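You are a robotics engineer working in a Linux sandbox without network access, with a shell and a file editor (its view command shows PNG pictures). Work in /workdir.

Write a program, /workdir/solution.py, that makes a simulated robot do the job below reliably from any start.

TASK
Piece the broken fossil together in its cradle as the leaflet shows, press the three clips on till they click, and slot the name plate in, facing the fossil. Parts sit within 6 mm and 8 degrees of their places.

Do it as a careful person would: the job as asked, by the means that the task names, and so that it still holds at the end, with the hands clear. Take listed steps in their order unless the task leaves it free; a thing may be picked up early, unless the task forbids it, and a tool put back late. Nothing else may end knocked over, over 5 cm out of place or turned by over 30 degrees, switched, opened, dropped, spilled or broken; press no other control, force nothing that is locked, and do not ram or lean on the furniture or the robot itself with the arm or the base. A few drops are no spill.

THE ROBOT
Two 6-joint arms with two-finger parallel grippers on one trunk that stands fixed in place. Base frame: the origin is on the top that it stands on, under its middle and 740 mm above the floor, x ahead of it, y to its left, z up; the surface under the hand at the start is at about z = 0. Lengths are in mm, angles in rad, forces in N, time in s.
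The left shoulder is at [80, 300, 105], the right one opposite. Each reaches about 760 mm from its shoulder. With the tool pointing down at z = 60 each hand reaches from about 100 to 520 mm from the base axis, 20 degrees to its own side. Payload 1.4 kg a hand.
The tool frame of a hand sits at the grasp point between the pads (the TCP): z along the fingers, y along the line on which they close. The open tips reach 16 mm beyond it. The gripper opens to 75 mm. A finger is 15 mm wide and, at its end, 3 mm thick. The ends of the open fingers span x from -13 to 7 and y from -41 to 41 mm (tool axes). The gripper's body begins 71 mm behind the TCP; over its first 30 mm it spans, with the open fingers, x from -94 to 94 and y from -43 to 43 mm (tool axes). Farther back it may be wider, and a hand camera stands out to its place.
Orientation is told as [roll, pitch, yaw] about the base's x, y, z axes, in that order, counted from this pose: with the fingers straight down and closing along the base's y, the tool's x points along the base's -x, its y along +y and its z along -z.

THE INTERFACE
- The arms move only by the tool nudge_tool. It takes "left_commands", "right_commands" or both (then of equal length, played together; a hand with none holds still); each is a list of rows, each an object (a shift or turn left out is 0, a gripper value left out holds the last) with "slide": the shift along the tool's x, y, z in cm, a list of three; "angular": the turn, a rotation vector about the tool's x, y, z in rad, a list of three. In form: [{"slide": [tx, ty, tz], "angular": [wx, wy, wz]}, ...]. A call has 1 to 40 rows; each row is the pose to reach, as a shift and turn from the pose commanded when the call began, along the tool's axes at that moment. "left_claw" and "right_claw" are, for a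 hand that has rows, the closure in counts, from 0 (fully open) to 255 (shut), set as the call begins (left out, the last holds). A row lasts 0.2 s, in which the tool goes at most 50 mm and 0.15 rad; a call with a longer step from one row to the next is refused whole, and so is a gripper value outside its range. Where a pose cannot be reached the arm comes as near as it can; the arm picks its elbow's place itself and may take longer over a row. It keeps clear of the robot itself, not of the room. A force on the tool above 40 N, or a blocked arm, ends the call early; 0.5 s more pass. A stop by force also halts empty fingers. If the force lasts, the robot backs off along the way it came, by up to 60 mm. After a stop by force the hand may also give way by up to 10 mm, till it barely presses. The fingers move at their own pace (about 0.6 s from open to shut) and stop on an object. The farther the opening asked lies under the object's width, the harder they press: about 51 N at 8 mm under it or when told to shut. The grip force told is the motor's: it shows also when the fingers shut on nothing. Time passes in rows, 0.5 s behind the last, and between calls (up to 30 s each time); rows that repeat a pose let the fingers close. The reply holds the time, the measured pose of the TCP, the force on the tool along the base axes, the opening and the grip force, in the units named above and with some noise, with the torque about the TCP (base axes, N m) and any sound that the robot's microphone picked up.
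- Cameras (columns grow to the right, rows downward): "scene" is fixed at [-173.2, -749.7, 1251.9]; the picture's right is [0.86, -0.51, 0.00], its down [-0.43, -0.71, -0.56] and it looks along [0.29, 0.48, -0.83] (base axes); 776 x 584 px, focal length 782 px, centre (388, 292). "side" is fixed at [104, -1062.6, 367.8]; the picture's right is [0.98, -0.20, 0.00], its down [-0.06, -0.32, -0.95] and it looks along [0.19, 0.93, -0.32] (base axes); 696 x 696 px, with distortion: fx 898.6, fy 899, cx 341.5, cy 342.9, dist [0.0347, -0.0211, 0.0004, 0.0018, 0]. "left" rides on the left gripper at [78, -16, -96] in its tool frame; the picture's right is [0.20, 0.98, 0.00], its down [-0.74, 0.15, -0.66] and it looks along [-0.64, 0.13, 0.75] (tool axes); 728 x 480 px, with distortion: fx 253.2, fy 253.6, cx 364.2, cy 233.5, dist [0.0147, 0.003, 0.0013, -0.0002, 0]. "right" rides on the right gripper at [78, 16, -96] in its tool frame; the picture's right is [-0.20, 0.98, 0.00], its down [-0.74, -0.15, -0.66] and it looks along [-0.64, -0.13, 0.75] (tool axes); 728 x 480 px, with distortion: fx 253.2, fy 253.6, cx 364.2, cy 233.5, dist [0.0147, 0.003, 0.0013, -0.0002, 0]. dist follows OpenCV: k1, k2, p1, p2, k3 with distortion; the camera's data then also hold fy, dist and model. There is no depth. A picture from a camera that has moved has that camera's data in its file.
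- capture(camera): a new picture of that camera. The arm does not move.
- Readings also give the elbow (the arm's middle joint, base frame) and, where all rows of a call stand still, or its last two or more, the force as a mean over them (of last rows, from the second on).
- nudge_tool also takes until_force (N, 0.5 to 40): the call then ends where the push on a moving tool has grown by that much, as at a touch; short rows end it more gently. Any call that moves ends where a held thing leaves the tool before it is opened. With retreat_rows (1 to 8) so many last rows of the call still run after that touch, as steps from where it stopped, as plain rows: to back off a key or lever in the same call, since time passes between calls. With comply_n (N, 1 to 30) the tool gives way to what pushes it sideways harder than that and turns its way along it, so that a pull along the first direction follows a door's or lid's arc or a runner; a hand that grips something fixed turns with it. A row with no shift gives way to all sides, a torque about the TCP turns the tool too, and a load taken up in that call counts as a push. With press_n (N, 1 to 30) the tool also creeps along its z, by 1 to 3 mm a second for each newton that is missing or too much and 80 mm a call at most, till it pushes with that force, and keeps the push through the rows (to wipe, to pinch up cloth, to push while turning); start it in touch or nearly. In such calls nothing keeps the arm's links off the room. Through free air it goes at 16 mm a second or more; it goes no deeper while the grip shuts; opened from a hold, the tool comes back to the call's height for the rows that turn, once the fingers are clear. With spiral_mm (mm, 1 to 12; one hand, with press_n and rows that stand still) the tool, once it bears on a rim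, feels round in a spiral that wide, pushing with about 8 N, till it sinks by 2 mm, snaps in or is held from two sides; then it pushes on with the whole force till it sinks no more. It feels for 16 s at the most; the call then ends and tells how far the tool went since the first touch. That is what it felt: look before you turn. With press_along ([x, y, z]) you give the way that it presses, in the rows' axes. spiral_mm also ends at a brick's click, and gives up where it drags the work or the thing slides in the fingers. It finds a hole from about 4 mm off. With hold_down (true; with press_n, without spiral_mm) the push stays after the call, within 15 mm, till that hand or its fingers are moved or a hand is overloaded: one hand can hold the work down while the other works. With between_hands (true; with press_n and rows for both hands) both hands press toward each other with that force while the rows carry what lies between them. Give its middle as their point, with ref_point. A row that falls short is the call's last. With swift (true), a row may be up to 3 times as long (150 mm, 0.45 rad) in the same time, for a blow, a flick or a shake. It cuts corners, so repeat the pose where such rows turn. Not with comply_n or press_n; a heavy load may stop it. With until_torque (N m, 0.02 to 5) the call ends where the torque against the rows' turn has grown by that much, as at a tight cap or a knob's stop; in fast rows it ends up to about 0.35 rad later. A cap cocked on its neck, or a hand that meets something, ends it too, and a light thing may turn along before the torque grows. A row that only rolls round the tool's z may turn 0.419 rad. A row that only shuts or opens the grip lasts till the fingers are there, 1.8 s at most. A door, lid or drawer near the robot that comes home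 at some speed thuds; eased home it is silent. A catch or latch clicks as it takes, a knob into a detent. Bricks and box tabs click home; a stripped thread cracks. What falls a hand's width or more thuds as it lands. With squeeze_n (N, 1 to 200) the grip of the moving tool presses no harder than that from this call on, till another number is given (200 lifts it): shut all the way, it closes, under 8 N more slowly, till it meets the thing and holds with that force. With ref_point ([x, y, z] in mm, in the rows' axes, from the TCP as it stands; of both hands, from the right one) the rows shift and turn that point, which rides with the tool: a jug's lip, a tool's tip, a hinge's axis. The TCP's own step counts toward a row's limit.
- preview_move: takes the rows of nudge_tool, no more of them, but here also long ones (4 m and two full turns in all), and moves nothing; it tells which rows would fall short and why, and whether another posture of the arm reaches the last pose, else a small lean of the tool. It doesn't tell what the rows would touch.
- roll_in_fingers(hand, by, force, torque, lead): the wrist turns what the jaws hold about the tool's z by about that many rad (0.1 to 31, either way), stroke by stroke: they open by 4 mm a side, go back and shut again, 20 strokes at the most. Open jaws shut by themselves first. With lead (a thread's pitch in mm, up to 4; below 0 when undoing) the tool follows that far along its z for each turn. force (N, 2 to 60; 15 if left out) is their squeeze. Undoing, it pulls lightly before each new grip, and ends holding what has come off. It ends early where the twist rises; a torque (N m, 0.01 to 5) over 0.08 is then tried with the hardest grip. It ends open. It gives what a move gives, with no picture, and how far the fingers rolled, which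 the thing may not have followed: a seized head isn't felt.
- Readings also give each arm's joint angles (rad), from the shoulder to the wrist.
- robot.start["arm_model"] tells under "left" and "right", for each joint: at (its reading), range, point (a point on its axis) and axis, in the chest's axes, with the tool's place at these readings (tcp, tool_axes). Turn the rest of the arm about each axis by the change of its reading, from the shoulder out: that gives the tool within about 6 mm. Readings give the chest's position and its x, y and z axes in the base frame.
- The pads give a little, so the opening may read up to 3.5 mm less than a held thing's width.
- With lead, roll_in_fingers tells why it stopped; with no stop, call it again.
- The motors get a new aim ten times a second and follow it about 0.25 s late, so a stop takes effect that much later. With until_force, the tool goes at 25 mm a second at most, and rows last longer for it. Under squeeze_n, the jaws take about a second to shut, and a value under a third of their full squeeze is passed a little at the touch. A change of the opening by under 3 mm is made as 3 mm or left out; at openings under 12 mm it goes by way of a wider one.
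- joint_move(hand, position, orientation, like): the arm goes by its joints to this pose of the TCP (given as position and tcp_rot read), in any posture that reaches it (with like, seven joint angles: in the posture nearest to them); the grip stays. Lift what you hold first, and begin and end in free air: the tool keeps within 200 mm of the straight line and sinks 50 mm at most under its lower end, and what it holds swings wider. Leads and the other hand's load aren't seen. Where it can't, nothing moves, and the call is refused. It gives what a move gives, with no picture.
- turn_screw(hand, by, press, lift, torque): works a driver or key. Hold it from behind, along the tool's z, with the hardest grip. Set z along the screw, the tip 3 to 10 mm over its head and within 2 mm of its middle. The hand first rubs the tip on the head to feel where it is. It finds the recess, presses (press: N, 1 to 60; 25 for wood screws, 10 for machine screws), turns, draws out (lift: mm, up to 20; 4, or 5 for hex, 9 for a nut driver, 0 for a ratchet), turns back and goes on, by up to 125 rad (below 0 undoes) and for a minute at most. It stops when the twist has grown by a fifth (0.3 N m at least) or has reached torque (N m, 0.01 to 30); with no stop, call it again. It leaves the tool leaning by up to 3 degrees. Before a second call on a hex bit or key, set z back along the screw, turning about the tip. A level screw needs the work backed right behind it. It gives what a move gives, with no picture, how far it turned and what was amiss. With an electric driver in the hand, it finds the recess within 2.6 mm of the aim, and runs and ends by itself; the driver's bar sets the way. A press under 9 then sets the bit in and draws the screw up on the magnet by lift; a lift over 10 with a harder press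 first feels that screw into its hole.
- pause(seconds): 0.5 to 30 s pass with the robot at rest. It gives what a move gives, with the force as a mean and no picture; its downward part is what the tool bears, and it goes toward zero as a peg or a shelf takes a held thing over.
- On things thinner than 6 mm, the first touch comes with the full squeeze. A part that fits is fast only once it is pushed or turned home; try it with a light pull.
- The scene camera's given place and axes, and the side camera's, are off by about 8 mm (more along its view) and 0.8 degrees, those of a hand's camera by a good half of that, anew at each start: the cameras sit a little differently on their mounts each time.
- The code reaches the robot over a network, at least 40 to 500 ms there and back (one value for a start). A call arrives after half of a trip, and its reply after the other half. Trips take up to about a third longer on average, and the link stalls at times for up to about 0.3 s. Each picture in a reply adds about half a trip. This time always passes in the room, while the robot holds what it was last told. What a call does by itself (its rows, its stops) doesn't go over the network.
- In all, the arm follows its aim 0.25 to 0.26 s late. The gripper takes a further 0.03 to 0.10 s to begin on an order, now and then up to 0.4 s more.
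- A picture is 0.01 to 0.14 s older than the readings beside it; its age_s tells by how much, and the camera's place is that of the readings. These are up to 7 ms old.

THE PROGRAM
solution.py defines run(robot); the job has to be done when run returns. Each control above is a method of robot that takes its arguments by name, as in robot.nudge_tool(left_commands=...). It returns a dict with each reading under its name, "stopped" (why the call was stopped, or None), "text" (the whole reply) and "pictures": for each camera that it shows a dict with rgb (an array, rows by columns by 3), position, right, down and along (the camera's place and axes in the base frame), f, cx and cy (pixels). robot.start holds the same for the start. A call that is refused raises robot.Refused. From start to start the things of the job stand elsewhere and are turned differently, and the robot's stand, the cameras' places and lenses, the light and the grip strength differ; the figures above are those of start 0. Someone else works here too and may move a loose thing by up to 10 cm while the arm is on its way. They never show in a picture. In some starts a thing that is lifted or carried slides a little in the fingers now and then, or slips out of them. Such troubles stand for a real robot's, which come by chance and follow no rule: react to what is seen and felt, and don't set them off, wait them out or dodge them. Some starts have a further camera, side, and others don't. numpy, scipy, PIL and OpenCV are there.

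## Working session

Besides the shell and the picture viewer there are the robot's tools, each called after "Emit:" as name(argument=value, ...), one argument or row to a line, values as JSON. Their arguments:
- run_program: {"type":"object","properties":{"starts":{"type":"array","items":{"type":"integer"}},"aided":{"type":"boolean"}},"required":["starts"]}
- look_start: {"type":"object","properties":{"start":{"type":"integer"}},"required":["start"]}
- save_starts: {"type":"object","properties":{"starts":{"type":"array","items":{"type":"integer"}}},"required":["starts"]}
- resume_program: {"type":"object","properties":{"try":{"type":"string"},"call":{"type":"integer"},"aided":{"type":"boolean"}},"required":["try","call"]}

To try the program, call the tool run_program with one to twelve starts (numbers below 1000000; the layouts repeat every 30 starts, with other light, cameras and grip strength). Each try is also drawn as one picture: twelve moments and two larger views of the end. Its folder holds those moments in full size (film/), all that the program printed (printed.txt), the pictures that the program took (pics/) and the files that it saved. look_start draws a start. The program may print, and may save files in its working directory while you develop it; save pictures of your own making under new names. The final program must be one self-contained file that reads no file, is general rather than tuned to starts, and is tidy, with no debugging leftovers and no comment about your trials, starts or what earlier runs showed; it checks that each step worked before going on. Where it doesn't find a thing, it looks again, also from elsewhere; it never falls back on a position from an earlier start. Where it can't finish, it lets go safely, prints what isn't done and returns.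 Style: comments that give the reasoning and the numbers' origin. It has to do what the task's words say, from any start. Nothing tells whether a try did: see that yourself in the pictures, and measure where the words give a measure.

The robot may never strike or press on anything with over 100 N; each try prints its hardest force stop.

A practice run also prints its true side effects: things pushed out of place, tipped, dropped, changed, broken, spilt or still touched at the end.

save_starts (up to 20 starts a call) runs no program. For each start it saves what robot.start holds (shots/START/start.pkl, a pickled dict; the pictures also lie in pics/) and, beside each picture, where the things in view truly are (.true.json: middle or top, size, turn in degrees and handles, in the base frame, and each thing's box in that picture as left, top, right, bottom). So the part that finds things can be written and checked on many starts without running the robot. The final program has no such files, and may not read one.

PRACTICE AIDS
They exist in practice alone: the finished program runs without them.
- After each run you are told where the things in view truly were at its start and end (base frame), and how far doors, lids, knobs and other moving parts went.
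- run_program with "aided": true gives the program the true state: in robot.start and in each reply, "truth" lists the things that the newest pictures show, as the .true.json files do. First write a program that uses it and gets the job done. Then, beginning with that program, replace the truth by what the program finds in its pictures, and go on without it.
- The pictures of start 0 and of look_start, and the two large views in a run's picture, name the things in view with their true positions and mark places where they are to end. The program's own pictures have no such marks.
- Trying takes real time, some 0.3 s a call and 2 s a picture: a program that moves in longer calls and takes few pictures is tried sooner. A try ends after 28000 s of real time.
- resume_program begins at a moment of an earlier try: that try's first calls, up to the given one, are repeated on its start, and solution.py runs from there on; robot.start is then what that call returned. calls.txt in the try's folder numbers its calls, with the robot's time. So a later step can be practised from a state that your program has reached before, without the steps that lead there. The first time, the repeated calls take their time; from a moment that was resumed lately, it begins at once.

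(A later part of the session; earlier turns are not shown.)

```bash
cd /workdir && cat src/f_planning.py src/g_motion.py
```

```text
# ------------------------------------------------------------------------------------- planning

# G is the tool's pose in the part's frame; only with a `final` grip can the part go into its place.
Grip = collections.namedtuple("Grip", "G width cost final number")
Hold = collections.namedtuple("Hold", "arm grip cost opening")
Step = collections.namedtuple("Step", "cost hold kind T taker")  # kind is "home", "down" or "pass", to the pose T
TIP, TIP_HALF = 16.0, 6.3  # how far the fingers reach beyond the TCP, and their ends' half width
MARGIN = 0.03  # kept from the joints' limits, for corrections
PLAYS = (18, 10)  # how much wider than a part the fingers open to take it: in the open, and in a tight place
# How far the tool may lean from a grip where the reach is short. The closing pads turn a loose part
# that far, and a piece drops flat in the trough; clips and plate must go in straight.
LEAN_TAKING, LEAN_PLACING = 0.12, {"piece": 0.08, "clip": 0.02, "plate": 0.02}


def grip_family(tips, down, across, width, tilts, cost, final):
    """The fingers reach along `down` till their lowest corner is level with `tips`, and close along
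    `across`: both ways round, and tilted about the line on which they close."""
    down, family = np.array(down, float), []
    for flip, tilt in itertools.product((1, -1), sorted({s * t for t in tilts for s in (1, -1)})):
        y = flip * np.array(across, float)
        R = np.c_[np.cross(y, down), y, down] @ ry(tilt)
        G = pose(R, tips - down * TIP_HALF * abs(math.sin(tilt)) - TIP * R[:, 2])
        family.append(Grip(G, width, cost + 3 * tilt ** 2, final, None))
    return family


@functools.lru_cache(None)
def grips(shape):
    family = []
    if shape is CLIP:
        # It goes on held across its bar, with the tips clear of the fossil. One that lies on its side
        # is taken by a leg or by the bar's other two faces, and one on its back by a leg.
        for y in (0, -14, 14):
            family += grip_family((0, y, 24.2), -UP, (1, 0, 0), 10.1, (0, 0.25, 0.5), abs(y) / 10, True)
        for x, y in itertools.product((1, -1), (1, -1)):
            family += grip_family((3.3 * x, 19 * y, 27.8), (x, 0, 0), UP, 8.0, (0, 0.3, 0.6), 0, False)
            for z in (6, 12):
                family += grip_family((3.3 * x, STUD_Y * y, z), (x, 0, 0), (0, 1, 0), 10.4, (0, 0.3), 0.5, False)
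        for y in (1, -1):
            family += grip_family((0, STUD_Y * y, 20), UP, (0, 1, 0), 10.4, (0, 0.3, 0.6), 0.5, False)
    elif shape is PLATE:
        # It goes in held by its faces. One that lies flat is taken by its edges, with the tips at the ground.
        for x in (0, -20, 20):
            family += grip_family((x, 0, 27), -UP, (0, 1, 0), 3.8, (0, 0.25, 0.5, 0.75, 1), abs(x) / 40, True)
        for x, y in itertools.product((0, -12, 12), (1, -1)):
            family += grip_family((x, 1.5 * y, 22.9), (0, y, 0), UP, 45.8, (0, 0.2), 1 + abs(x) / 12, False)
            family += grip_family((0, 1.5 * y, 16 + x / 2), (0, y, 0), (1, 0, 0), 69.4, (0, 0.2), 4, False)
    else:
        # A piece is held where its two sides face each other, with the tips 3 mm above the trough's rim.
        k = PIECES.index(shape)
        x = half_width(PIECE_X[k]) * (abs(CUTS[k]) - abs(CUTS[k + 1])) / 2
        width = 2 * half_width(PIECE_X[k] + x)
        family += grip_family((x, 0, 7.5), -UP, (0, 1, 0), width, (0, 0.15, 0.3, 0.45, 0.6), 0, True)
        # One that has toppled is taken by the same sides from an end or from below, or by its top and bottom.
        for down in np.array([(1, 0, 0), (-1, 0, 0), (0, 0, 1)]):
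            family += grip_family((x, 0, 8) + 3 * down, down, (0, 1, 0), width, (0, 0.3, 0.5, 0.65), 1, False)
        for down in np.array([(1, 0, 0), (-1, 0, 0), (0, 1, 0), (0, -1, 0)]):
            family += grip_family((0, 0, 10.4) + down, down, UP, 20.8, (0, 0.35), 2, False)
        # One whose sides are hemmed in is first taken out by its broken ends.
        across = unit(np.array([2, -CUTS[k] - CUTS[k + 1], 0]))
        width = PIECE_LENGTH[k] * across[0] + 8 * abs(CUTS[k] - CUTS[k + 1])
        family += grip_family((0, 0, 7.5), -UP, across, width, (0, 0.3), 3, False)
    return [g._replace(number=n) for n, g in enumerate(family)
            if clearance(hand_shape(round(g.width + 8), 1), g.G, shape, np.eye(4), 2) > 1]


def rough_grips(shape, T):
    """Grips from above across a part's whole breadth, at every yaw: for one that has fallen into a tight place."""
    family = []
    for yaw, depth in itertools.product(np.radians(range(0, 180, 15)), (0.65, 0.35)):
        corners = apply(T, shape.corners) @ rz(yaw)
        size = np.ptp(corners, axis=0)
        tips = apply(inv(T), rz(yaw) @ (corners.max(0) - size * (0.5, 0.5, depth)))
        if size[1] < 60:
            family += grip_family(tips, -T[2, :3], rz(yaw)[:, 1] @ T[:3, :3], size[1], (0, 0.3),
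                                  size[1] / 5 + 2 / depth, False)
    return [g._replace(number=-1 - n) for n, g in enumerate(family)]


def raised(arm, T, height, lean, pivot=None):
    """The joints for a tool pose moved up by a height, and how far the tool then leans outward about the
    pivot (or its tips); None if out of reach. The reach shrinks with height, so from 8 mm on it may lean more.
    The first 25 mm go along the pads' plane, so that slanting fingers pass the part between them."""
    pivot = apply(T, [0, 0, TIP]) if pivot is None else pivot
    axis = unit(np.cross(pivot - arm_foot(arm.side), UP))
    way = np.r_[-T[:2, 1] * T[2, 1] / max(1 - T[2, 1] ** 2, 0.25) * min(height, 25), height]
    for angle in np.arange(0, lean + 0.008 * max(0, height - 8) + 1e-6, 0.02):
        a = arm.solve(pose(turn(angle * axis), pivot + way) @ shift(*-pivot) @ T, MARGIN)
        if a is not None:
            return a, angle
    return None


class Planner:
    """Which arm can take what and how, and by which way it gets there."""

    def __init__(self, scene):
        self.scene = scene
        self.failures = collections.defaultdict(list)
        self.blocked = []  # places that did not prove free for setting down
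        self.daring = 0  # raised only where no other way is left: it narrows the margins that are mere caution

    def shun(self, part, hold, place=None):
        """A hold that did not work out costs more from now on, near a place or anywhere, so that another is tried."""
        self.failures[part, hold.arm, hold.grip.number].append(place)

    def standing(self, but=None):
        return [t for t in self.scene.found() if t is not but and not isinstance(t.parent, Arm)]

    def carrying_height(self):
        """Hands and loads travel 16 mm above the tallest thing, which at first is the plate in its stand."""
        return 16 + max([55] + [apply(t.where(), t.shape.corners)[:, 2].max() for t in self.standing()])

    def outline(self, arm):
        """The corners of a hand and its load, in the tool's frame."""
        part, corners = self.scene.held(arm), hand_shape(round(arm.opening), arm.side).corners
        return corners if part is None else np.vstack([corners, apply(part.T, part.shape.corners)])

    def lowest(self, arm, T):
        return apply(T, self.outline(arm))[:, 2].min()

    def above(self, arm, T, lean, corners):
        """Like `raised`, by as much as brings the corners (tool's frame) to carrying height. Leaning takes some back."""
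        height, tool, level = 0, T, self.carrying_height() + 2
        for _ in range(2):
            height += max(0, level - apply(tool, corners)[:, 2].min())
            posture = raised(arm, T, height, lean)
            if posture is None:
                break
            tool = arm.tool_at(posture[0])
        return posture

    def far_edge(self, point):
        """The leaflet stands behind all things, so it is at least this far off at a point of the work."""
        under = [t for t in [self.scene.cradle, *self.scene.boards]
                 if t.T is not None and (abs(apply(inv(t.T), point))[:2] < t.shape.high[:2] + 20).all()]
        return 30 + max([point[0] + 20] + [apply(t.T, t.shape.corners)[:, 0].max() for t in under])

    def room(self, arm, a, far):
        """How far a posture keeps from what no picture measures. The leaflet leans back at 54 degrees from
        behind the work (x = far), a wall may stand 150 mm beside the outermost thing, and the scene
        camera's pole rises between the arms. The robot itself stops a hand 50 to 92 mm from its arm's foot."""
        read, points, _ = linkage(arm.side, a)
        corners = hand_shape(40, arm.side).corners
        edge = max([455] + [(apply(t.where(), t.shape.corners)[:, 1] * arm.side).max() + 150 for t in self.standing()])
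        x, y, z = np.vstack([apply(arm.tool_at(a), corners), points[2:5]]).T
        radius = np.r_[np.zeros(len(corners)), 45, 60, 60]
        hand = apply(read, corners)
        foot = np.clip(hand, points[0] * [1, 1, 0], points[0])
        return min((0.81 * (max(far, 425) - x) + 0.59 * z - radius).min(), (edge - y * arm.side - radius).min(),
                   (np.hypot(x - 15, y) - 70 - radius).min(), hand[:, 0].min() - 25,
                   np.linalg.norm(hand - foot, axis=1).min() - 92 + 12 * self.daring)

    def route(self, arm, goal, far):
        """The postures to pass on the way to the goal: none if that is safe, else some with the hand drawn in."""
        other = next(a for a in self.scene.arms if a is not arm)
        height, load = self.carrying_height() - 8, self.scene.held(other)
        obstacles = [(hand_shape(round(other.opening), other.side), other.where())]
        obstacles += [(load.shape, load.where())] if load else []

        def free(a):
            T = arm.tool_at(a)
            return min(self.lowest(arm, T) - height, self.room(arm, a, far),
                       *(clearance(hand_shape(round(arm.opening), arm.side), T, *o, 20) - 12 for o in obstacles))

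        def drawn_in(a, radius):
            tucked = joint_angles(arm.side, pose(DOWN, arm_foot(arm.side) + (radius, 0, 45)))
            return np.r_[a[0], tucked[1:5], a[5]]

        start, middle = arm.command, (arm.command + goal) / 2
        routes = [[goal]] + [route for r in (260, 170) for route in (
            [drawn_in(middle, r), goal], [drawn_in(goal, r), goal], [drawn_in(start, r), goal],
            [drawn_in(start, r), drawn_in(goal, r), goal])]
        enough, tried = min(0, free(start) - 2, free(goal) - 2), []
        for route in routes:
            tried.append(min(free(a + (b - a) * s) for a, b in zip([start] + route, route) for s in np.arange(1, 11) / 10))
            if tried[-1] >= enough:
                break
        return routes[np.argmax(tried)]

    def viewpoints(self, place, arms, axis):
        """Postures from which a camera looks down steeply on a place, the best first: from along an axis if given."""
        options, yaws = [], (0, 0.7, -0.7, 1.4, -1.4, 1.9, -1.9)
        for arm, yaw, pitch, back in itertools.product(arms, yaws, (0, 0.3), (35, -15)):
            x, y, _ = place - arm_foot(arm.side)
            T = pose(rz(math.atan2(y, x) + yaw) @ ry(pitch) @ DOWN, place) @ shift(-back, 0, 0)
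            T = shift(*-(130 * T[:3, 2] / -T[2, 2])) @ T
            posture = raised(arm, T, 0, 0.5, place)
            if posture and self.room(arm, posture[0], self.far_edge(place)) > 0:
                if self.lowest(arm, arm.tool_at(posture[0])) > self.carrying_height():
                    askew = 0 if axis is None else abs(T[:3, 1] @ axis)
                    cost = 0.2 * abs(yaw) + pitch + 2 * posture[1] + 0.3 * (back < 0) + 2 * askew ** 2
                    options.append((cost, arm, posture[0]))
        return [option[1:] for option in sorted(options, key=lambda o: o[0])]

    def gaps(self, shape, T, but):
        """The gaps of a placed shape, up to 8 mm: to table, boards and cradle, and to the loose things."""
        gaps = [apply(T, shape.corners)[:, 2].min(), 8]
        for thing in self.standing(but):
            loose = thing in self.scene.parts and not thing.done
            gaps[loose] = min(gaps[loose], clearance(shape, T, thing.shape, thing.where(), 8))
        return gaps

    def effort(self, arm, T, grip, lean):
        """A quick test of the joints alone: the cost of holding a part at T, infinite if it cannot be."""
        tool = T @ grip.G
        high = tool[2, 2] < -0.5 and raised(arm, tool, 8, lean)
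        if not high or not raised(arm, tool, 0, lean):
            return np.inf
        return grip.cost + 25 * high[1] + 6 * max(0, 0.2 - spare_travel(high[0]))

    def hold(self, arm, part, T, grip, lean, plays):
        """The same with all obstacles, for the fingers opened by one of the plays. Gives a Hold or None."""
        failures = [p is None or np.linalg.norm(p - T[:3, 3]) < 35 for p in self.failures[part, arm, grip.number]]
        cost = self.effort(arm, T, grip, lean) + 2 * sum(failures)
        if cost == np.inf:
            return None
        corners = self.outline(arm) if part.parent is arm else hand_shape(round(grip.width), arm.side).corners
        postures = [raised(arm, T @ grip.G, h, lean) for h in (0, 14, 30)] + [self.above(arm, T @ grip.G, lean, corners)]
        if not all(postures) or min(self.room(arm, a, self.far_edge(T[:3, 3])) for a, _ in postures) < 0:
            return None
        options = []
        for k, play in enumerate(plays):
            opening = min(grip.width + play, 75)
            shape = hand_shape(round(opening), arm.side)
            fixed, loose = np.min([self.gaps(shape, arm.tool_at(a), part) for a, _ in postures[:3]], 0)
            if fixed > -1.2 * (self.daring + (part.parent is arm)) and loose > 0.5:
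                options.append(Hold(arm, grip, cost + 0.5 * k + 3 / loose, opening))
                if loose > 5:
                    break
        return min(options, key=lambda h: h.cost, default=None)

    def holds(self, part, T, lean, plays, family):
        found = (self.hold(arm, part, T, grip, lean, plays) for arm in self.scene.arms for grip in family)
        return sorted(filter(None, found), key=lambda h: h.cost)

    def resting_places(self, part):
        """Places on level ground with room all round, each with a cost. Close to the robot few grips are left."""
        circle = rod(0, 0, part.shape.radius + 4, 0, 0, STEEL)[0][:12]
        others = [(t.shape, inv(t.where())) for t in self.standing(part) if t not in self.scene.boards]
        for x, y in itertools.product(range(130, 401, 22), range(-374, 375, 22)):
            ring = np.vstack([circle, circle / 2, [0, 0, 0]]) + (x, y, 0)
            heights = self.scene.floor(ring)
            if np.ptp(heights) == 0 and heights[0] in (0, BOARD_FLOOR):
                ring[:, 2] = heights + 6
                free = min(shape.distance(apply(T, ring), 30) for shape, T in others)
                if free > 8 and all(np.hypot(x - p[0], y - p[1]) > 35 for p in self.blocked):
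                    yield ring[-1] - 6 * UP, 15 / free + 0.3 * (heights[0] == 0) + max(0, 230 - x) / 60

    def by_table(self, part, starts, ends):
        """The best way to set a part down upright so that it can be taken again with one of the end holds."""
        def few(holds):
            """The best hold for each arm and each way round."""
            return {(h.arm, *h.grip.G[:3, 1].round()): h for h in holds[::-1] if h.grip.G[2, 2] < -0.7}.values()

        def best(holds, T):
            return min(((h.cost + self.effort(h.arm, T, h.grip, 0), h) for h in holds), key=lambda o: o[0],
                       default=(np.inf, None))

        starts, ends, steps = few(starts), few(ends), []
        for (place, cost), yaw in itertools.product(self.resting_places(part), np.radians(range(0, 360, 20))):
            T = pose(rz(yaw), place)
            first, giver = best(starts, T)
            second, taker = best(ends if first < np.inf else [], T)
            if second < np.inf:
                way = np.linalg.norm(place - part.middle()) / 500
                steps.append(Step(2 + cost + way + first + second, giver, "down", T, taker))
        for step in sorted(steps, key=lambda s: s.cost)[:150]:
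            if all(self.hold(h.arm, part, step.T, h.grip, 0, PLAYS[:1]) for h in (step.hold, step.taker)):
                return [step]
        return []

    def by_hand(self, part, starts, ends):
        """Ways to pass a part to the other hand: between the arms, with the hands coming from both sides."""
        steps, height = [], self.carrying_height()
        for pair in sorted(itertools.product(starts, ends), key=lambda p: p[0].cost + p[1].cost):
            giver, taker = pair
            a, b = giver.grip.G[:3, 2], taker.grip.G[:3, 2]
            hands = [hand_shape(round(h.grip.width + PLAYS[0]), h.arm.side) for h in pair]
            if giver.arm is taker.arm or a @ b > 0.6 or clearance(hands[0], giver.grip.G, hands[1], taker.grip.G, 6) < 5:
                continue
            z, y = -unit(a + b), unit(b - a) * giver.arm.side
            level = pose(np.array([np.cross(y, z), y, z])) @ shift(*-part.shape.centre)
            for x, yaw, pitch, roll in itertools.product((250, 310), (0, -0.4, 0.4), (0, -0.4), (0, -0.3, 0.3)):
                T = pose(rz(yaw) @ ry(pitch) @ rx(roll), (x, 0, height + 55)) @ level
                postures = [(h.arm, h.arm.solve(T @ h.grip.G @ shift(0, 0, -back), 0.12)) for h in pair for back in (0, 50)]
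                if all(q is not None for _, q in postures) and all(
                        self.room(arm, q, 0) > 0 and apply(arm.tool_at(q), hands[0].corners)[:, 2].min() > height
                        for arm, q in postures):
                    cramped = max(0, 0.35 - min(spare_travel(q) for _, q in postures))
                    steps.append(Step(2 + giver.cost + taker.cost + 6 * cramped, giver, "pass", T, taker))
            if len(steps) > 30:
                break
        return steps

    def by_tipping(self, part, starts):
        """A way to set a part down as nearly upright as the hand can tilt: some 40 degrees toward its broad
        side and 57 toward a finger, before its body meets the table. Let go, the part tips onto the nearest face."""
        options = []
        for hold, pitch, roll in itertools.product(starts, np.arange(-7, 8) / 10, (0, -0.4, 0.4, -0.8, 0.8, -1, 1)):
            T = laid(part.shape, ry(pitch) @ rx(roll) @ DOWN @ hold.grip.G[:3, :3].T)
            hand = hand_shape(round(hold.grip.width + PLAYS[1]), hold.arm.side)
            if apply(T @ hold.grip.G, hand.corners)[:, 2].min() > -1 and math.cos(pitch) * math.cos(roll) > 0.52:
                options.append((hold.cost + 10 * math.acos(min(1, T[2, 2])) + 3 * (pitch ** 2 + roll ** 2), hold, T))
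        places = sorted(self.resting_places(part), key=lambda p: p[1] + np.linalg.norm(p[0] - part.middle()) / 500)
        for cost, hold, T in sorted(options, key=lambda o: o[0])[:30]:
            for (place, _), yaw in itertools.product(places[:60:3], np.radians(range(0, 360, 30))):
                goal = pose(rz(yaw), place) @ T
                if self.hold(hold.arm, part, goal, hold.grip, 0, PLAYS[1:]):
                    return Step(cost, hold, "down", goal, None)
        return None

    def starts(self, part, rough=False):
        """The holds with which a part can be taken where it lies, or the one that it is in."""
        if isinstance(part.parent, Arm):
            return [Hold(part.parent, part.grip._replace(G=inv(part.T), cost=0), 0, None)]
        family = grips(part.shape) + (rough_grips(part.shape, part.where()) if rough else [])
        return self.holds(part, part.where(), LEAN_TAKING, PLAYS, family)

    def best_step(self, part, goals):
        final, lean = [g for g in grips(part.shape) if g.final], LEAN_PLACING[part.kind]
        starts, steps = self.starts(part), []
        for start, goal in itertools.product(starts, goals):
            end = start.grip.final and self.hold(start.arm, part, goal, start.grip, lean, (1,))
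            if end:
                steps.append(Step(start.cost + end.cost, start, "home", goal, None))
        if starts and min((s.cost for s in steps), default=np.inf) > 5:
            ends = sorted((h for goal in goals for h in self.holds(part, goal, lean, (1,), final)), key=lambda h: h.cost)
            if part.kind != "plate":
                steps += self.by_table(part, starts, ends)
            if part.kind != "piece" and not steps:
                anyhow = [Hold(arm, grip, grip.cost, None) for arm in self.scene.arms for grip in final]
                steps = self.by_hand(part, starts, ends) or self.by_hand(part, starts, anyhow)
        return min(steps, key=lambda s: s.cost, default=None)

    def next_step(self, part, goals):
        """How to hold a part and where to bring it next, on its way to one of the goals; with no goals, just
        to a free place. None if there is no way."""
        for direct, self.daring in itertools.product((True, False) if goals else (False,), range(4)):
            step = self.best_step(part, goals) if direct else self.by_tipping(part, self.starts(part, rough=True))
            if step is not None:
                return step
        return None


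# --------------------------------------------------------------------------------------- motion

STIFFNESS = np.array([80.0, 80, 80, 10, 10, 10])  # N m per rad: how hard each joint pulls toward its command
FRICTION = 0.01  # the most by which a free joint comes to rest off its command
# A fading shake (rad) frees the joints of their friction; with these signs the fingertips hardly move.
SHAKE = np.outer([0.014, -0.012, 0.01, -0.008, 0.006, -0.004, 0.002, 0, 0], [1, 1, -1, 1, -1, 1])
SQUEEZE = {"piece": 30, "clip": 200, "plate": 200}  # N; clips and plate are pushed home by the pads' friction


class Setback(Exception):
    """A step did not work out. The job takes stock and tries again."""


class Motion:
    """Moves the arms in joint space, so that the elbow and the wrist go the way that was planned."""

    def __init__(self, robot, scene, planner):
        self.robot, self.scene, self.planner = robot, scene, planner
        self.parked, self.clicked = set(), False
        self.adrift = set()  # arms whose command is only guessed since a stop

    def send(self, arm, postures, **options):
        base = inv(linkage(arm.side, arm.command)[0])
        rows = [{"slide": (D[:3, 3] / 10).tolist(), "angular": turn_vector(D[:3, :3]).tolist()}
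                for D in (base @ linkage(arm.side, a)[0] for a in postures)]
        try:
            reply = self.robot.nudge_tool(**{arm.name + "_commands": rows}, **options)
        except self.robot.Refused as refusal:
            raise Setback(f"a move was refused ({refusal})") from None
        self.scene.update(reply)
        self.clicked |= any(sound in reply["text"].partition("heard")[2] for sound in ("snap", "click"))
        trouble = reply["stopped"] or "out of reach" in reply["text"] and "the arm fell short"
        arm.command = arm.joints if trouble else postures[-1]
        if trouble:
            self.adrift.add(arm)
        part = self.scene.held(arm)
        # The pads give by up to 3.5 mm; fingers that have closed further hold nothing.
        if part is not None and arm.opening < max(part.grip.width - 7, 0.2):
            part.lose()
            raise Setback(f"the {part.name} slipped out")
        if trouble:
            raise Setback(trouble)

    def move(self, arm, postures, pace=40, shake=False, **options):
        """Goes through the postures by at most `pace` mm a row, and a matching turn (the limits are 50 and 0.15)."""
        path = [arm.command]
        for b in postures:
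            a = path[-1]
            fine = [linkage(arm.side, a + (b - a) * s)[0] for s in np.linspace(0, 1, 13)]
            steps = np.array([change(A, B) for A, B in zip(fine, fine[1:])])
            rate = max(np.linalg.norm(steps[:, 3:], axis=1).max(), 300 * np.linalg.norm(steps[:, :3], axis=1).max())
            path += list(np.linspace(a, b, 2 + int(12 * rate / pace))[1:])
        path = path[1:] + (list(path[-1] + SHAKE) if shake else path[-1:])
        self.parked.discard(arm)
        for first in range(0, len(path), 40):
            self.send(arm, path[first:first + 40], **options)

    def claw(self, arm, opening):
        return {arm.name + "_claw": round(255 * (1 - min(opening, 75) / 75))}

    def open(self, arm, opening):
        self.send(arm, [arm.command] * 3, **self.claw(arm, opening))

    def shut(self, arm, part):
        self.send(arm, [arm.command] * 7, squeeze_n=SQUEEZE[part.kind], **self.claw(arm, 0))

    def settle(self, arm, a, pace=12, **options):
        """An exact move in free air. After the shake the joints rest on their command, and so tell where that
        truly is. Stiff joints may need the move again to come within 1.5 mm."""
        for _ in range(3):
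            self.move(arm, [a], pace, shake=True, **options)
            arm.command = a + 0.7 * np.clip(arm.joints - a, -2 * FRICTION, 2 * FRICTION)
            if np.linalg.norm(change(arm.tool_at(a), arm.where())[3:]) < 1.5:
                break

    def press(self, arm, a, point, force, pace=6):
        """Goes to a posture and on by as much as makes the soft joints push on a point with a force (a vector)."""
        _, points, axes = linkage(arm.side, a)
        torques = (axes * np.cross(point - points, force)).sum(1) / 1000
        self.move(arm, [np.clip(a + torques / STIFFNESS, LOWEST, HIGHEST)], pace)

    def rise(self, arm):
        """Straight up to the carrying height."""
        T = arm.where()
        height = self.planner.carrying_height() + 2 - self.planner.lowest(arm, T)
        if height > 3:
            postures = [raised(arm, T, h, 0) or raised(arm, T, h, 0.4) for h in (min(12, height), min(30, height), height)]
            self.move(arm, [p[0] for p in postures if p], 15)

    def travel(self, arm, goal, far=0, opening=None):
        self.rise(arm)
        far = max(far, self.planner.far_edge(arm.where()[:3, 3]))
        self.move(arm, self.planner.route(arm, goal, far), **({} if opening is None else self.claw(arm, opening)))
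        if arm in self.adrift:  # in free air the joints tell where it is
            self.adrift.remove(arm)
            arm.command = arm.joints

    def park(self, arm):
        """Beside its own foot, out of the other arm's way."""
        if arm not in self.parked:
            self.travel(arm, joint_angles(arm.side, pose(DOWN, (200, 345 * arm.side, 150))))
            self.parked.add(arm)

    def go(self, arm, goal, far=0, opening=None):
        """Travels with the other arm parked."""
        self.park(next(a for a in self.scene.arms if a is not arm))
        self.travel(arm, goal, far, opening)

    def look(self, arm):
        return View(arm, self.robot.capture(camera=arm.name)["pictures"][arm.name], self.scene.readings)
```

```bash
cd /workdir && cat src/c_vision.py; cat dev/states.py; cat dump.log; ls states
```

```text
# --------------------------------------------------------------------------------------- vision

GAMMA = 1.3  # blur moves an edge toward its dark side, unless the brightness is raised to about this power


def camera_pose(picture):
    u, _, v = np.linalg.svd(np.c_[picture["right"], picture["down"], picture["along"]])
    return pose(u @ v, picture["position"])


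class View:
    """A hand camera's picture, with both arms' readings at that moment."""

    def __init__(self, arm, picture, readings):
        self.arm, self.rgb, self.readings = arm, np.asarray(picture["rgb"]), readings
        self.image = cv2.GaussianBlur(self.rgb.astype(np.float32), (0, 0), 0.6)
        self.focal = np.array([picture["f"], picture.get("fy", picture["f"])], float)
        self.middle = np.array([picture["cx"], picture["cy"]], float)
        self.distortion = np.array(picture.get("dist", np.zeros(5)), float)
        # The picture's lowest third shows little but the gripper's body.
        self.size = np.array([self.rgb.shape[1], 0.66 * self.rgb.shape[0]])

    def pixels(self, points):
        """Projects points given in the camera's frame. Those behind it land outside the picture."""
        p = np.clip(points[..., :2] / np.maximum(points[..., 2:], 1e-3), -2, 2)
        x, y = p[..., 0], p[..., 1]
        k1, k2, p1, p2, k3 = self.distortion
        r = x * x + y * y
        g = 1 + r * (k1 + r * (k2 + r * k3))
        bent = np.stack([x * g + 2 * p1 * x * y + p2 * (r + 2 * x * x), y * g + p1 * (r + 2 * y * y) + 2 * p2 * x * y], -1)
        return bent * self.focal + self.middle

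    def inside(self, uv, margin=3):
        return ((uv > margin) & (uv < self.size - 1 - margin)).all(-1)

    def paint(self, shapes, grow):
        """The pixels that the placed shapes cover, widened by `grow` pixels."""
        mask = np.zeros(self.rgb.shape[:2], np.uint8)
        for shape, T in shapes:
            for hull in shape.hulls:
                corners = apply(T, hull)
                if corners[:, 2].min() > 15:
                    cv2.fillConvexPoly(mask, cv2.convexHull(self.pixels(corners).round().astype(np.int32)), 1)
        return cv2.dilate(mask, np.ones((2 * grow + 1, 2 * grow + 1), np.uint8)) > 0

    def flatten(self, picture, T, xs, ys):
        """Resamples a picture on a grid in the plane z = 0 of the pose T (camera's frame); 0 where unseen."""
        x, y = np.meshgrid(xs, ys)
        uv = self.pixels(apply(T, np.dstack([x, y, 0 * x]))).astype(np.float32)
        uv[~self.inside(uv, 0)] = -9
        return cv2.remap(picture, uv[..., 0], uv[..., 1], cv2.INTER_LINEAR)


class Outline:
    """Those edge points of a placed shape that should show in a view, with the change of colour
    to be expected across each. `others` may hide them or lie behind them."""

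    def __init__(self, view, shape, T, others):
        self.view = view
        eye = inv(T)[:3, 3]
        front = (shape.normals @ eye > shape.levels)[shape.faces]
        rim = front[:, 0] != front[:, 1]
        points = apply(T, shape.points)
        uv = view.pixels(points)
        i = np.flatnonzero(np.where(shape.smooth, rim, front.any(1)) & (points[:, 2] > 25) & (points[:, 2] < 480)
                           & view.inside(uv))
        points, uv, steps = points[i], uv[i], shape.steps[i] @ T[:3, :3].T
        along = view.pixels(points + 0.05 * steps) - uv
        aside = unit(np.cross(points, steps)) * points[:, 2:] * (0.6 / view.focal[0])
        normal = unit(along)[:, ::-1] * [-1, 1]
        normal *= np.sign(((view.pixels(points + aside) - uv) * normal).sum(1))[:, None]
        # Rays 0.6 pixels to either side of each point tell what the edge parts. Two more, three times as
        # far out, stand for the lens's blur, which leaves little of a thin line.
        rays = np.vstack([points + k * aside for k in (1, -1, 3.3, -3.3)])
        depth, face = shape.cast(eye, rays @ T[:3, :3])
        colour = np.where(np.isfinite(depth)[:, None], shape.colours[face], TABLE)
        faces = np.tile(shape.faces[i], (4, 1))
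        own = np.isfinite(depth) & ((face[:, None] == faces).any(1)
                                    | np.tile(rim[i], 4) & (shape.owner[face] == shape.owner[faces[:, 0]]))
        for other, To in others:
            nearer, face = other.cast(inv(To)[:3, 3], rays @ To[:3, :3])
            hit = nearer < depth
            depth[hit], colour[hit], own[hit] = nearer[hit], other.colours[face[hit]], False
        own, depth = own.reshape(4, -1)[:2], depth.reshape(4, -1)[:2]
        a, b = colour.reshape(2, 2, -1, 3).mean(0) ** GAMMA
        contrast = (a - b) / (a + b)
        strong = np.linalg.norm(contrast, axis=1)
        keep = own.any(0) & (own | (depth > 0.985)).all(0) & (strong > 0.15)
        self.points, self.uv, self.normal, self.contrast = points[keep], uv[keep], normal[keep], contrast[keep]
        # A point counts by the pixels that it stands for, and less where its edge is faint.
        self.weight = (np.minimum(20 * np.linalg.norm(along, axis=1), 5) * np.clip(strong / 0.5, 0.5, 1))[keep]
        self.length = self.weight.sum()
        # Edges that run across most others count more: they alone hold a long thing along its length.
        common = (self.normal.T * self.weight) @ self.normal / (self.length + 1) + 0.1 * np.eye(2)
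        self.weight = self.weight * (self.normal @ np.linalg.inv(common) * self.normal).sum(1)
        # How far each point moves along its normal as the pose changes.
        slope = np.stack([((view.pixels(self.points + 0.01 * T[:3, k]) - self.uv) * self.normal).sum(1) * 100
                          for k in range(3)], 1)
        self.slope = np.hstack([np.cross(shape.points[i][keep], slope), slope])
        # Light and blur also move edges by some 0.4 pixels: outward, unevenly so, and toward their dark side.
        outward = self.outward = own[1, keep] * 1.0 - own[0, keep]
        place = (self.uv - view.pixels(apply(T, shape.centre))) * T[2, 3] / (view.focal[0] * shape.radius)
        self.bias = 0.4 * np.c_[outward, outward[:, None] * place, np.sign(self.contrast.sum(1))]

    def edges(self, reach, most):
        """The `most` best matching edges within `reach` pixels of each point: offsets, and strengths of 0 to 1."""
        s = np.arange(-reach - 1.5, reach + 1.51, 0.5)
        profile = 0
        for aside in (-1.2, 0, 1.2):
            at = (self.uv + aside * self.normal[:, ::-1] * [-1, 1])[:, None] + s[:, None] * self.normal[:, None]
            at = at.astype(np.float32)
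            profile = profile + cv2.remap(self.view.image, at[..., 0], at[..., 1], cv2.INTER_LINEAR,
                                          borderMode=cv2.BORDER_REPLICATE) / 3
        profile = (profile + 10) ** GAMMA
        level = profile.mean(1, keepdims=True) if reach < 3 else cv2.blur(profile, (11, 1))[:, 2:-1]
        step = (profile[:, 3:] - profile[:, :-3]) / level
        # Hue counts three times as much as brightness, which shadows change too.
        mix = self.contrast + 8 * (self.contrast - self.contrast.mean(1, keepdims=True))
        match = np.einsum("nsc,nc->ns", step, mix) / (mix * self.contrast).sum(1)[:, None]
        a, b, c = match[:, :-2], match[:, 1:-1], match[:, 2:]
        peak = np.where((b >= a) & (b > c), b, 0)
        best = np.argsort(-peak, 1)[:, :most]
        a, b, c, peak = (np.take_along_axis(v, best, 1) for v in (a, b, c, peak))
        offset = s[best + 1] + 0.75 + np.clip(0.25 * (a - c) / np.minimum(a - 2 * b + c, -1e-9), -0.5, 0.5)
        return offset, np.clip((peak - 0.08) / 0.35, 0, 1)


class Fit:
    """Fits a shape to a view's edges, from the expected pose T (camera's frame) with covariance S.

    Many starts drawn from S slide to their nearest edges at once, in ever tighter passes, so that a
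    wrong edge nearby does not trap the fit. Gives the pose T, the information H about it, the length of
    outline in view (pixels) and the quality: the share of that length which lies on a matching edge."""

    def __init__(self, view, shape, T, S, others):
        self.T, self.H, self.length, self.quality = T, np.zeros((6, 6)), 0.0, 0.0
        scatter = np.linalg.cholesky(S)
        draws = np.random.default_rng(0).standard_normal((96, 6))
        draws[0] = 0
        for final in (False, False, False, True):
            outline = Outline(view, shape, self.T, others)
            self.length = outline.length
            if outline.length < 50:
                return
            doubt = 3 * np.percentile(np.linalg.norm(outline.slope @ scatter, axis=1), 80)
            final = final or doubt < 2.5
            reach = 2.5 if final else min(max(doubt, 4), 32)
            offset, strength = outline.edges(reach, 2 if final else 3 if reach < 12 else 5)
            some = slice(None, None, 1 if final else 1 + len(offset) // 200)
            J = np.hstack([outline.slope, outline.bias]) if final else outline.slope[some]
            offset, strength, weight, n = offset[some], strength[some], outline.weight[some], J.shape[1]
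            # Neighbouring pixels share their errors: 8 count as one reading, and there are 80 at the most.
            weight = weight * min(outline.length / 8, 80) / weight.sum()
            products = (J[:, :, None] * J[:, None, :]).reshape(-1, n * n)
            prior, so_far = block_diag(np.linalg.inv(S), np.eye(n - 6)), np.pad(change(T, self.T), (0, n - 6))
            x = np.zeros((1, n)) if final else draws[:24 if reach < 12 else 96] @ scatter.T
            for width in np.geomspace(reach / 2.5, max(0.8, reach / 10), 7):
                near = strength * np.exp(-0.5 * ((offset - (x @ J.T)[..., None]) / width) ** 2)
                held = near.max(2) * weight
                goal = offset[np.arange(len(J)), near.argmax(2)]
                H = (held @ products).reshape(-1, n, n) / (0.6 * width) ** 2
                pull = (held * goal) @ J / (0.6 * width) ** 2 - prior @ so_far
                x = np.linalg.solve(H + prior, pull[..., None])[..., 0]
            best = np.argmax(3 * held.sum(1) - 0.5 * ((x + so_far) @ prior * (x + so_far)).sum(1))
            self.T, H = self.T @ delta(x[best]), H[best]
            if final:
                self.H = H[:6, :6] - H[:6, 6:] @ np.linalg.solve((H + prior)[6:, 6:], H[6:, :6])
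                self.quality = held.sum() / weight.sum()
                return
            scatter = scatter * min(0.25, 8 / doubt)
"""Dumps the job's state at each search_fallen call of a run, and loads it under the present code."""
import sys,pickle,glob,os,types
sys.path[:0]=['/workdir/dev','/workdir']
from replay import *
def shapes(m): return [m.CRADLE,m.BOARD,m.STAND,m.CLIP,m.PLATE,*m.PIECES]
def save(m,obj,f):
    ids={id(s):k for k,s in enumerate(shapes(m))}
    class P(pickle.Pickler):
        def persistent_id(s,o): return ids.get(id(o)) if isinstance(o,m.Shape) else None
    P(open(f,'wb')).dump(obj)
def restore(m,f):
    sys.modules['runsol']=m;sh=shapes(m)
    class U(pickle.Unpickler):
        def persistent_load(s,k): return sh[k]
    scene,views,part,place,truth=U(open(f,'rb')).load()
    for v in views: v.image=cv2.GaussianBlur(v.rgb.astype(np.float32),(0,0),0.6)
    return scene,views,part,place,truth
def dump(run):
    name=run.split('/')[-1]
    calls=[int(l.split()[0]) for l in open(run+'/trace.txt') if 'FALLEN' in l]
    if not calls: return
    def hook(m,job,robot):
        sys.modules['runsol']=m
        old=m.Scene.search_fallen
        def new(s,views,part,place):
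            truth={}
            for n,k,r in robot.rec[max(0,len(robot.log)-7):len(robot.log)+60][::-1]:
                pass
            near=[t for n,k,r in robot.rec[max(0,len(robot.log)-6):len(robot.log)] if n=='capture' for t in r.get('truth',[])]
            ims=[v.image for v in views]
            for v in views: v.image=None
            save(m,(s,views,part,place,near),'/workdir/states/%s_%d.pkl'%(name,len(robot.log)))
            for v,i in zip(views,ims): v.image=i
            return old(s,views,part,place)
        m.Scene.search_fallen=new
        m._instrument(robot);m.print=lambda *a:None
    replay(run,max(calls),hook)
if __name__=='__main__':
    os.makedirs('/workdir/states',exist_ok=True)
    for run in sys.argv[1:]:
        try: dump(run)
        except Exception as e: print(run,'ERR',repr(e)[:200])
        print(run,'done',flush=True)
runs/017_start19 done
runs/018_start39 done
runs/017_start24 done
017_start19_226.pkl
017_start24_156.pkl
017_start24_166.pkl
017_start24_178.pkl
017_start24_209.pkl
018_start39_348.pkl
019_start48_153.pkl
```

```bash
cd /workdir && cat src/b_shapes.py; cat dev/replay.py
```

```text
# --------------------------------------------------------------------------------------- shapes

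# Colours as the hand cameras see them in plain light; only their ratios are used.
TABLE, LINEN, RIM, WOOD = (140, 138, 128), (190, 168, 125), (175, 125, 80), (165, 110, 65)
FELT, BRASS, STEEL = (125, 45, 48), (200, 150, 45), (48, 44, 42)
STONE, GREY, WHITE, SHADOW = (40, 37, 34), (78, 76, 80), (195, 190, 182), (38, 27, 20)


def solid(bottom, top, colour, shade=0.55, smooth=False, faces=None):
    """A convex solid between two polygons. Faces 0 and 1 are these, and the sides follow. Upright
    faces are darker by `shade`; the sides of a smooth solid show as edges only in its outline."""
    n = len(bottom)
    corners = np.array(list(bottom) + list(top), float)
    rings = [list(range(n)), list(range(n, 2 * n))] + [[i, (i + 1) % n, n + (i + 1) % n, n + i] for i in range(n)]
    middles = np.array([corners[r].mean(0) for r in rings])
    normals = unit(np.array([np.cross(corners[r] - m, np.roll(corners[r], -1, 0) - m).sum(0)
                             for r, m in zip(rings, middles)]))
    normals *= np.sign((normals * (middles - corners.mean(0))).sum(1))[:, None]
    colours = np.outer(shade + (1 - shade) * np.clip(normals[:, 2], 0, 1), colour)
    for face, own in (faces or {}).items():
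        colours[face] = own
    edges = []  # two corners, two faces, smooth or not
    for i in range(n):
        j = (i + 1) % n
        edges += [(i, j, 0, 2 + i, 0), (n + i, n + j, 1, 2 + i, 0), (i, n + i, 2 + i, 2 + (i - 1) % n, smooth)]
    return corners, normals, (normals * middles).sum(1), colours, np.array(edges, int)


def slab(outline, z0, z1, colour, **looks):
    return solid([(x, y, z0) for x, y in outline], [(x, y, z1) for x, y in outline], colour, **looks)


def box(x0, x1, y0, y1, z0, z1, colour, **looks):
    return slab([(x0, y0), (x1, y0), (x1, y1), (x0, y1)], z0, z1, colour, **looks)


def rod(x, y, radius, z0, z1, colour, sides=12, **looks):
    a = np.arange(sides) * 2 * np.pi / sides
    return slab(np.c_[x + radius * np.cos(a), y + radius * np.sin(a)], z0, z1, colour, smooth=True, **looks)


def frame(x, y, inner, outer, z0, z1, colour, inside=None):
    """Four walls round (x, y), from the inner half sizes to the outer ones. A narrow slot has a dark inside."""
    solids = [] if inside is None else [box(x - inner[0], x + inner[0], y - inner[1], y + inner[1], z0, z0 + 0.1, inside)]
    for s in (1, -1):
        solids.append(box(x - inner[0], x + inner[0], y + s * inner[1], y + s * outer[1], z0, z1, colour,
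                          faces=inside and {2: inside}))
        solids.append(box(x + s * inner[0], x + s * outer[0], y - outer[1], y + outer[1], z0, z1, colour,
                          faces=inside and {5: inside}))
    return solids


class Shape:
    """A union of convex solids, with points every `step` mm along its edges."""

    def __init__(self, solids, step):
        self.hulls = [s[0] for s in solids]
        self.corners, self.normals, self.levels, self.colours = (np.concatenate([s[k] for s in solids])
                                                                 for k in range(4))
        counts = [len(s[1]) for s in solids]
        self.first = np.cumsum([0] + counts[:-1])
        self.owner = np.repeat(np.arange(len(solids)), counts)
        firsts = np.cumsum([0] + [len(h) for h in self.hulls])
        edges = np.concatenate([s[4] + [c, c, f, f, 0] for s, c, f in zip(solids, firsts, self.first)])
        start = self.corners[edges[:, 0]]
        along = self.corners[edges[:, 1]] - start
        parts = np.maximum(1, (np.linalg.norm(along, axis=1) / step).astype(int))
        e = np.repeat(np.arange(len(edges)), parts)
        self.points = start[e] + along[e] * np.concatenate([(np.arange(n) + 0.5) / n for n in parts])[:, None]
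        self.steps = (along / parts[:, None])[e]
        self.faces, self.smooth = edges[e, 2:4], edges[e, 4] > 0
        self.skin = np.vstack([self.corners, self.points[::max(1, round(3 / step))]])
        self.low, self.high = self.corners.min(0), self.corners.max(0)
        self.centre, self.radius = (self.low + self.high) / 2, np.linalg.norm(self.high - self.low) / 2

    def cast(self, eye, rays):
        """Where rays from the eye first meet the shape (in ray lengths, inf if not), and on which face."""
        depth, face = np.full(len(rays), np.inf), np.zeros(len(rays), int)
        with np.errstate(divide="ignore", invalid="ignore"):
            a, b = (self.low - eye) / rays, (self.high - eye) / rays
            near = np.minimum(a, b).max(1) <= np.maximum(a, b).min(1)
            if near.any():
                slope = (rays[near] @ self.normals.T).astype(np.float32)
                t = (self.levels - self.normals @ eye).astype(np.float32) / slope
                enter = np.where(slope < 0, t, np.float32(0))
                first = np.maximum.reduceat(enter, self.first, 1)
                last = np.minimum.reduceat(np.where(slope >= 0, t, np.float32(1e6)), self.first, 1)
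                first = np.where((first < last) & (first > 0), first, np.inf)
                depth[near] = first.min(1)
                face[near] = np.where(self.owner == first.argmin(1)[:, None], enter, -1).argmax(1)
        return depth, face

    def distance(self, points, limit):
        """How near the points come to the shape (below 0 if inside), told up to `limit`."""
        points = points[((points > self.low - limit) & (points < self.high + limit)).all(1)]
        if not len(points):
            return limit
        return min(limit, np.maximum.reduceat(points @ self.normals.T - self.levels, self.first, 1).min())


def clearance(a, Ta, b, Tb, limit):
    """The gap between two placed shapes, told up to `limit`."""
    D = inv(Tb) @ Ta
    if np.linalg.norm(apply(D, a.centre) - b.centre) > a.radius + b.radius + limit:
        return limit
    return min(b.distance(apply(D, a.skin), limit), a.distance(apply(inv(D), b.skin), limit))


# All sizes below were measured on the things themselves with the hand cameras.
# The cradle's frame: origin on the table under its middle, x toward the wide end, y toward the slot.
DECK, TROUGH_Y, TROUGH_END, TROUGH_DEPTH = 26.0, -8.0, 140.5, 5.0
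STUDS_X, STUD_Y, STUD_HEIGHT = (93.0, 0.0, -93.0), 38.0, 6.0
SLOT_Y, SLOT_DEPTH = 55.0, 9.0
BOARD_HALF, BOARD_FLOOR = (109.8, 129.8), 9.0
STAND_AT = (50.0, 95.0, BOARD_FLOOR)  # the plate's stand on its board
TAPER = 13 / 280


def half_width(x):
    """The fossil's half width at x along the trough."""
    return 17.76 + TAPER * x


# The pieces, from the narrow end: where each one's middle belongs, its length along the centre line,
# and the slopes dx/dy of the ten cuts.
PIECE_X = (-123.7, -93.5, -62.6, -32.0, -1.3, 30.6, 62.3, 93.5, 123.8)
PIECE_LENGTH = (32.1, 27.4, 33.6, 26.6, 34.0, 28.9, 33.7, 27.9, 31.9)
CUTS = (0.0, 0.411, -0.300, 0.120, 0.420, -0.200, 0.246, -0.319, 0.095, 0.0)
# Across the top, in half widths: the black bevel begins, the white border begins, the centre lines.
BEVEL, BORDER, CENTRE_LINES = 0.851, 0.758, (0.134, 0.048)
# Where the white arcs cross the centre line.
SEPTA = (-139.7, -131, -121.7, -112.5, -102.7, -93, -82.7, -71.7, -60.7, -50, -38.7, -26, -13, -0.7, 13.5, 27.7,
         42, 56.7, 72, 88.7, 105.2, 122, 139.7)


def piece_shape(k):
    """Origin under the middle, x toward the wide end. The sides are upright for the first 14 mm."""
    half = [(1, 0), (1, 14)] + [(f, 20.85 - 2.02 * f * f) for f in (BEVEL, BORDER, *CENTRE_LINES)]
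    ends = []
    for x, slope in ((-PIECE_LENGTH[k] / 2, CUTS[k]), (PIECE_LENGTH[k] / 2, CUTS[k + 1])):
        section = [(f * half_width(PIECE_X[k] + x) / (1 - f * TAPER * slope), z)
                   for f, z in half + [(-f, z) for f, z in half[::-1]]]
        ends.append([(x + y * slope, y, z) for y, z in section])
    return Shape([solid(*ends, STONE, shade=1, faces=dict(zip(range(4, 11), itertools.cycle((WHITE, GREY)))))], 1.5)


def cradle_shape():
    def level(x, y, z):
        return [(-x, -y, z), (x, -y, z), (x, y, z), (-x, y, z)]

    end, y, top = TROUGH_END, TROUGH_Y, DECK + 4.9
    narrow, wide, rim = 12.34, 24.92, 4.6  # the trough's inner half widths, and its rim's width
    felt = [(0.6 - end, y - narrow + 1), (end - 0.6, y - wide + 1), (end - 0.6, y + wide - 1),
            (0.6 - end, y + narrow - 1)]
    solids = [box(-157, 157, -65.2, 65.2, 0, DECK - 0.8, WOOD, shade=0.8),
              solid(level(157, 65.2, DECK - 0.8), level(156.2, 64.4, DECK), WOOD, shade=0.8),
              slab(felt, DECK, DECK + 0.3, FELT),
              box(-end - 7.5, -end, y - narrow - rim, y + narrow + rim, DECK, top, WOOD),
              box(end, end + 7.5, y - wide - rim, y + wide + rim, DECK, top, WOOD)]
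    for s in (1, -1):
        solids.append(slab([(-end, y + s * narrow), (end, y + s * wide), (end, y + s * (wide + rim)),
                            (-end, y + s * (narrow + rim))], DECK, top, WOOD))
        solids += [rod(x, y + s * STUD_Y, 2.4, DECK, DECK + STUD_HEIGHT, (130, 80, 20), sides=8, shade=0.9,
                       faces={1: (220, 180, 80)}) for x in STUDS_X]
    return Shape(solids + frame(0, SLOT_Y, (35.7, 3), (40.5, 7.1), DECK, DECK + SLOT_DEPTH, WOOD, SHADOW), 3.5)


@functools.lru_cache(None)
def hand_shape(opening, side):
    """Fingers, their base plates, the rails, the motor, the camera and the wrist, in the tool's frame."""
    def section(s, z, x0, x1, y0, y1):
        return [(x, s * (opening / 2 + y), z) for x, y in ((x1, y0), (x1, y1), (x0, y1), (x0, y0))]

    solids = []
    for s in (1, -1):
        cuts = [section(s, 16, -6, 6.5, 0, 3), section(s, -12, -30, 6.5, 0.6, 7.6), section(s, -52, -62, 6.5, 3, 25)]
        solids += [solid(a, b, STEEL) for a, b in zip(cuts, cuts[1:])]
        solids.append(solid(section(s, -52, -92, 6.5, 3, 27), section(s, -68, -92, 6.5, 3, 27), STEEL))
    y = -16 * side
    return Shape(solids + [box(-94, 6, -43, 43, -101, -68, STEEL), box(-80, -8, -36, 36, -200, -101, STEEL),
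                           box(-8, 80, y - 10, y + 10, -130, -116, STEEL),
                           solid([(94, y - 21, -83), (94, y + 21, -83), (63, y + 21, -111), (63, y - 21, -111)],
                                 [(109, y - 21, -101), (109, y + 21, -101), (78, y + 21, -129), (78, y - 21, -129)],
                                 STEEL)], 7)


def finger_shape(opening):
    """The fingers as their own camera sees them."""
    solids = []
    for s in (1, -1):
        cuts = [[(x, s * (opening / 2 + y), z) for x, y in ((x1, y0), (x1, y1), (x0, y1), (x0, y0))]
                for z, x0, x1, y0, y1 in ((14.8, -5.4, 6.4, -0.1, 2.7), (-12.3, -29.7, 6.4, 0.7, 7.6),
                                          (-46.3, -55, 5.7, 2.9, 22.6))]
        solids += [solid(a, b, STEEL, shade=1) for a, b in zip(cuts, cuts[1:])]
    return Shape(solids, 1.5)


CRADLE = cradle_shape()
PIECES = [piece_shape(k) for k in range(9)]
BOARD = Shape([box(-BOARD_HALF[0], BOARD_HALF[0], -BOARD_HALF[1], BOARD_HALF[1], 0, BOARD_FLOOR, RIM, faces={1: LINEN})]
              + frame(0, 0, np.subtract(BOARD_HALF, 5), BOARD_HALF, BOARD_FLOOR, 11.9, RIM), 5)
STAND = Shape(frame(0, 0, (35.9, 2.7), (40.4, 7), 0, 8.7, (120, 80, 50), SHADOW), 2)
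# The clip's origin lies between the ends of its legs, with y along the bar.
CLIP = Shape([box(-5.05, 5.05, -43, 43, 23.8, 31.8, BRASS, shade=0.7)]
             + [rod(0, y, 5.2, 0, 23.8, BRASS, shade=0.7) for y in (STUD_Y, -STUD_Y)], 1.5)
# The plate's origin lies under its middle, with x along it; the print faces -y.
PLATE = Shape([box(-34.7, 34.7, -1.9, 1.9, 0, 45.8, (55, 52, 50), faces={2: (200, 195, 180)})], 1.5)
"""Replays a run with its own solution.py, and keeps a record of every fit that follow/confirm made."""
import sys,glob,pickle,importlib.util,copy,os,numpy as np,cv2
sys.path[:0]=['/workdir/dev','/workdir']
from mont import mont
np.set_printoptions(precision=2,suppress=True,linewidth=170)
def module(path):
    sp=importlib.util.spec_from_file_location('runsol',path);m=importlib.util.module_from_spec(sp);sp.loader.exec_module(m);return m
class Done(BaseException): pass
class Fake:
    class Refused(Exception): pass
    def __init__(s,run,upto=1e9):
        s.start,s.rec=pickle.load(open(f'{run}/rec.pkl','rb'));s.log=[];s.upto=upto
        for k,p in s.start['pictures'].items(): p['rgb']=cv2.imread(f'{run}/pics/000_{k}.png')[:,:,::-1].copy()
        files=iter(sorted((f for f in glob.glob(f'{run}/pics/*.png') if '/000_' not in f),key=lambda f:int(f.split('/')[-1].split('_')[0])))
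        for n,kw,r in s.rec:
            for k,p in r['pictures'].items(): p['file']=next(files,None)
    def __getattr__(s,name):
        def call(**kw):
            if len(s.log)>=min(len(s.rec),s.upto): raise Done
            n,k,r=s.rec[len(s.log)];s.log.append((n,k,r))
            assert n==name,(len(s.log),n,name)
            for p in r['pictures'].values(): s.file=p['file']
            return {**r,'pictures':{c:{**p,'rgb':cv2.imread(p['file'])[:,:,::-1].copy()} for c,p in r['pictures'].items()}}
        return call
def replay(run,upto=1e9,hook=None,path=None):
    m=module(path or f'{run}/solution.py');robot=Fake(run,upto);job=m.Job(robot);m.print=lambda *a:None
    if hook: hook(m,job,robot)
    try: job.run()
    except (Done,TypeError) as e: pass
    return m,job,robot
def overlay(m,view,shape,T,others,col=(0,255,0),z=3,pad=25,also=None):
    im=cv2.resize(view.rgb[:,:,::-1],None,fx=z,fy=z,interpolation=cv2.INTER_CUBIC)
    o=m.Outline(view,shape,T,others)
    if len(o.uv):
        off,st=o.edges(2.5,1)
        for (u,v),d,s in zip(o.uv,off[:,0],st[:,0]): cv2.circle(im,(int((u+.5)*z),int((v+.5)*z)),1,col if s>.3 and abs(d)<1 else (0,0,255),-1)
    c=view.pixels(m.apply(T,shape.centre));
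    return im,c*z
def crop(im,c,w,h):
    im=cv2.copyMakeBorder(im,h,h,w,w,0);x,y=int(c[0])+w,int(c[1])+h;return im[y-h//2:y+h//2,x-w//2:x+w//2].copy()
def label(im,t): cv2.putText(im,t,(4,14),0,.5,(255,255,255),3);cv2.putText(im,t,(4,14),0,.5,(0,0,0),1);return im
def grid(ims,n,f='/workdir/v/a.png'):
    ims=list(ims)+[np.zeros_like(ims[0])]*(-len(ims)%n)
    cv2.imwrite(f,np.vstack([np.hstack(ims[i:i+n]) for i in range(0,len(ims),n)]))
def show(run,calls,kinds=None,w=480,h=400,n=3,z=3,path=None):
    ims=[]
    def hook(m,job,robot):
        for name in ('follow','confirm'):
            def new(s,view,thing,*a,old=getattr(m.Scene,name)):
                r=old(s,view,thing,*a)
                if len(robot.log) in calls and (thing.kind in kinds if kinds else thing in s.parts) and thing.T is not None:
                    im,c=overlay(m,view,thing.shape,s.in_camera(view,thing)[0],s.around(view,thing),z=z)
                    if 0<c[0]<728*z and 0<c[1]<480*z: ims.append(label(crop(im,c,w,h),'%d %s %s'%(len(robot.log),thing.name[:8],r)))
                return r
            setattr(m.Scene,name,new)
    replay(run,max(calls),hook,path);grid(ims,n)
def whole(run,calls,kinds,box=(100,0,628,320),z=2,n=1,path=None):
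    ims={}
    def hook(m,job,robot):
        for name in ('follow','confirm'):
            def new(s,view,thing,*a,old=getattr(m.Scene,name)):
                r=old(s,view,thing,*a)
                if len(robot.log) in calls:
                    im=cv2.resize(view.rgb[:,:,::-1],None,fx=z,fy=z,interpolation=cv2.INTER_CUBIC)
                    for t in s.found():
                        if t.kind in kinds:
                            o=m.Outline(view,t.shape,s.in_camera(view,t)[0],s.around(view,t))
                            if len(o.uv):
                                off,st=o.edges(2.5,1)
                                for (u,v),d,q in zip(o.uv,off[:,0],st[:,0]): cv2.circle(im,(int((u+.5)*z),int((v+.5)*z)),1,(0,255,0) if q>.3 and abs(d)<1 else (0,0,255),-1)
                    ims[len(robot.log)]=label(im[box[1]*z:box[3]*z,box[0]*z:box[2]*z].copy(),str(len(robot.log)))
                return r
            setattr(m.Scene,name,new)
    replay(run,max(calls),hook,path);grid(list(ims.values()),n)
```

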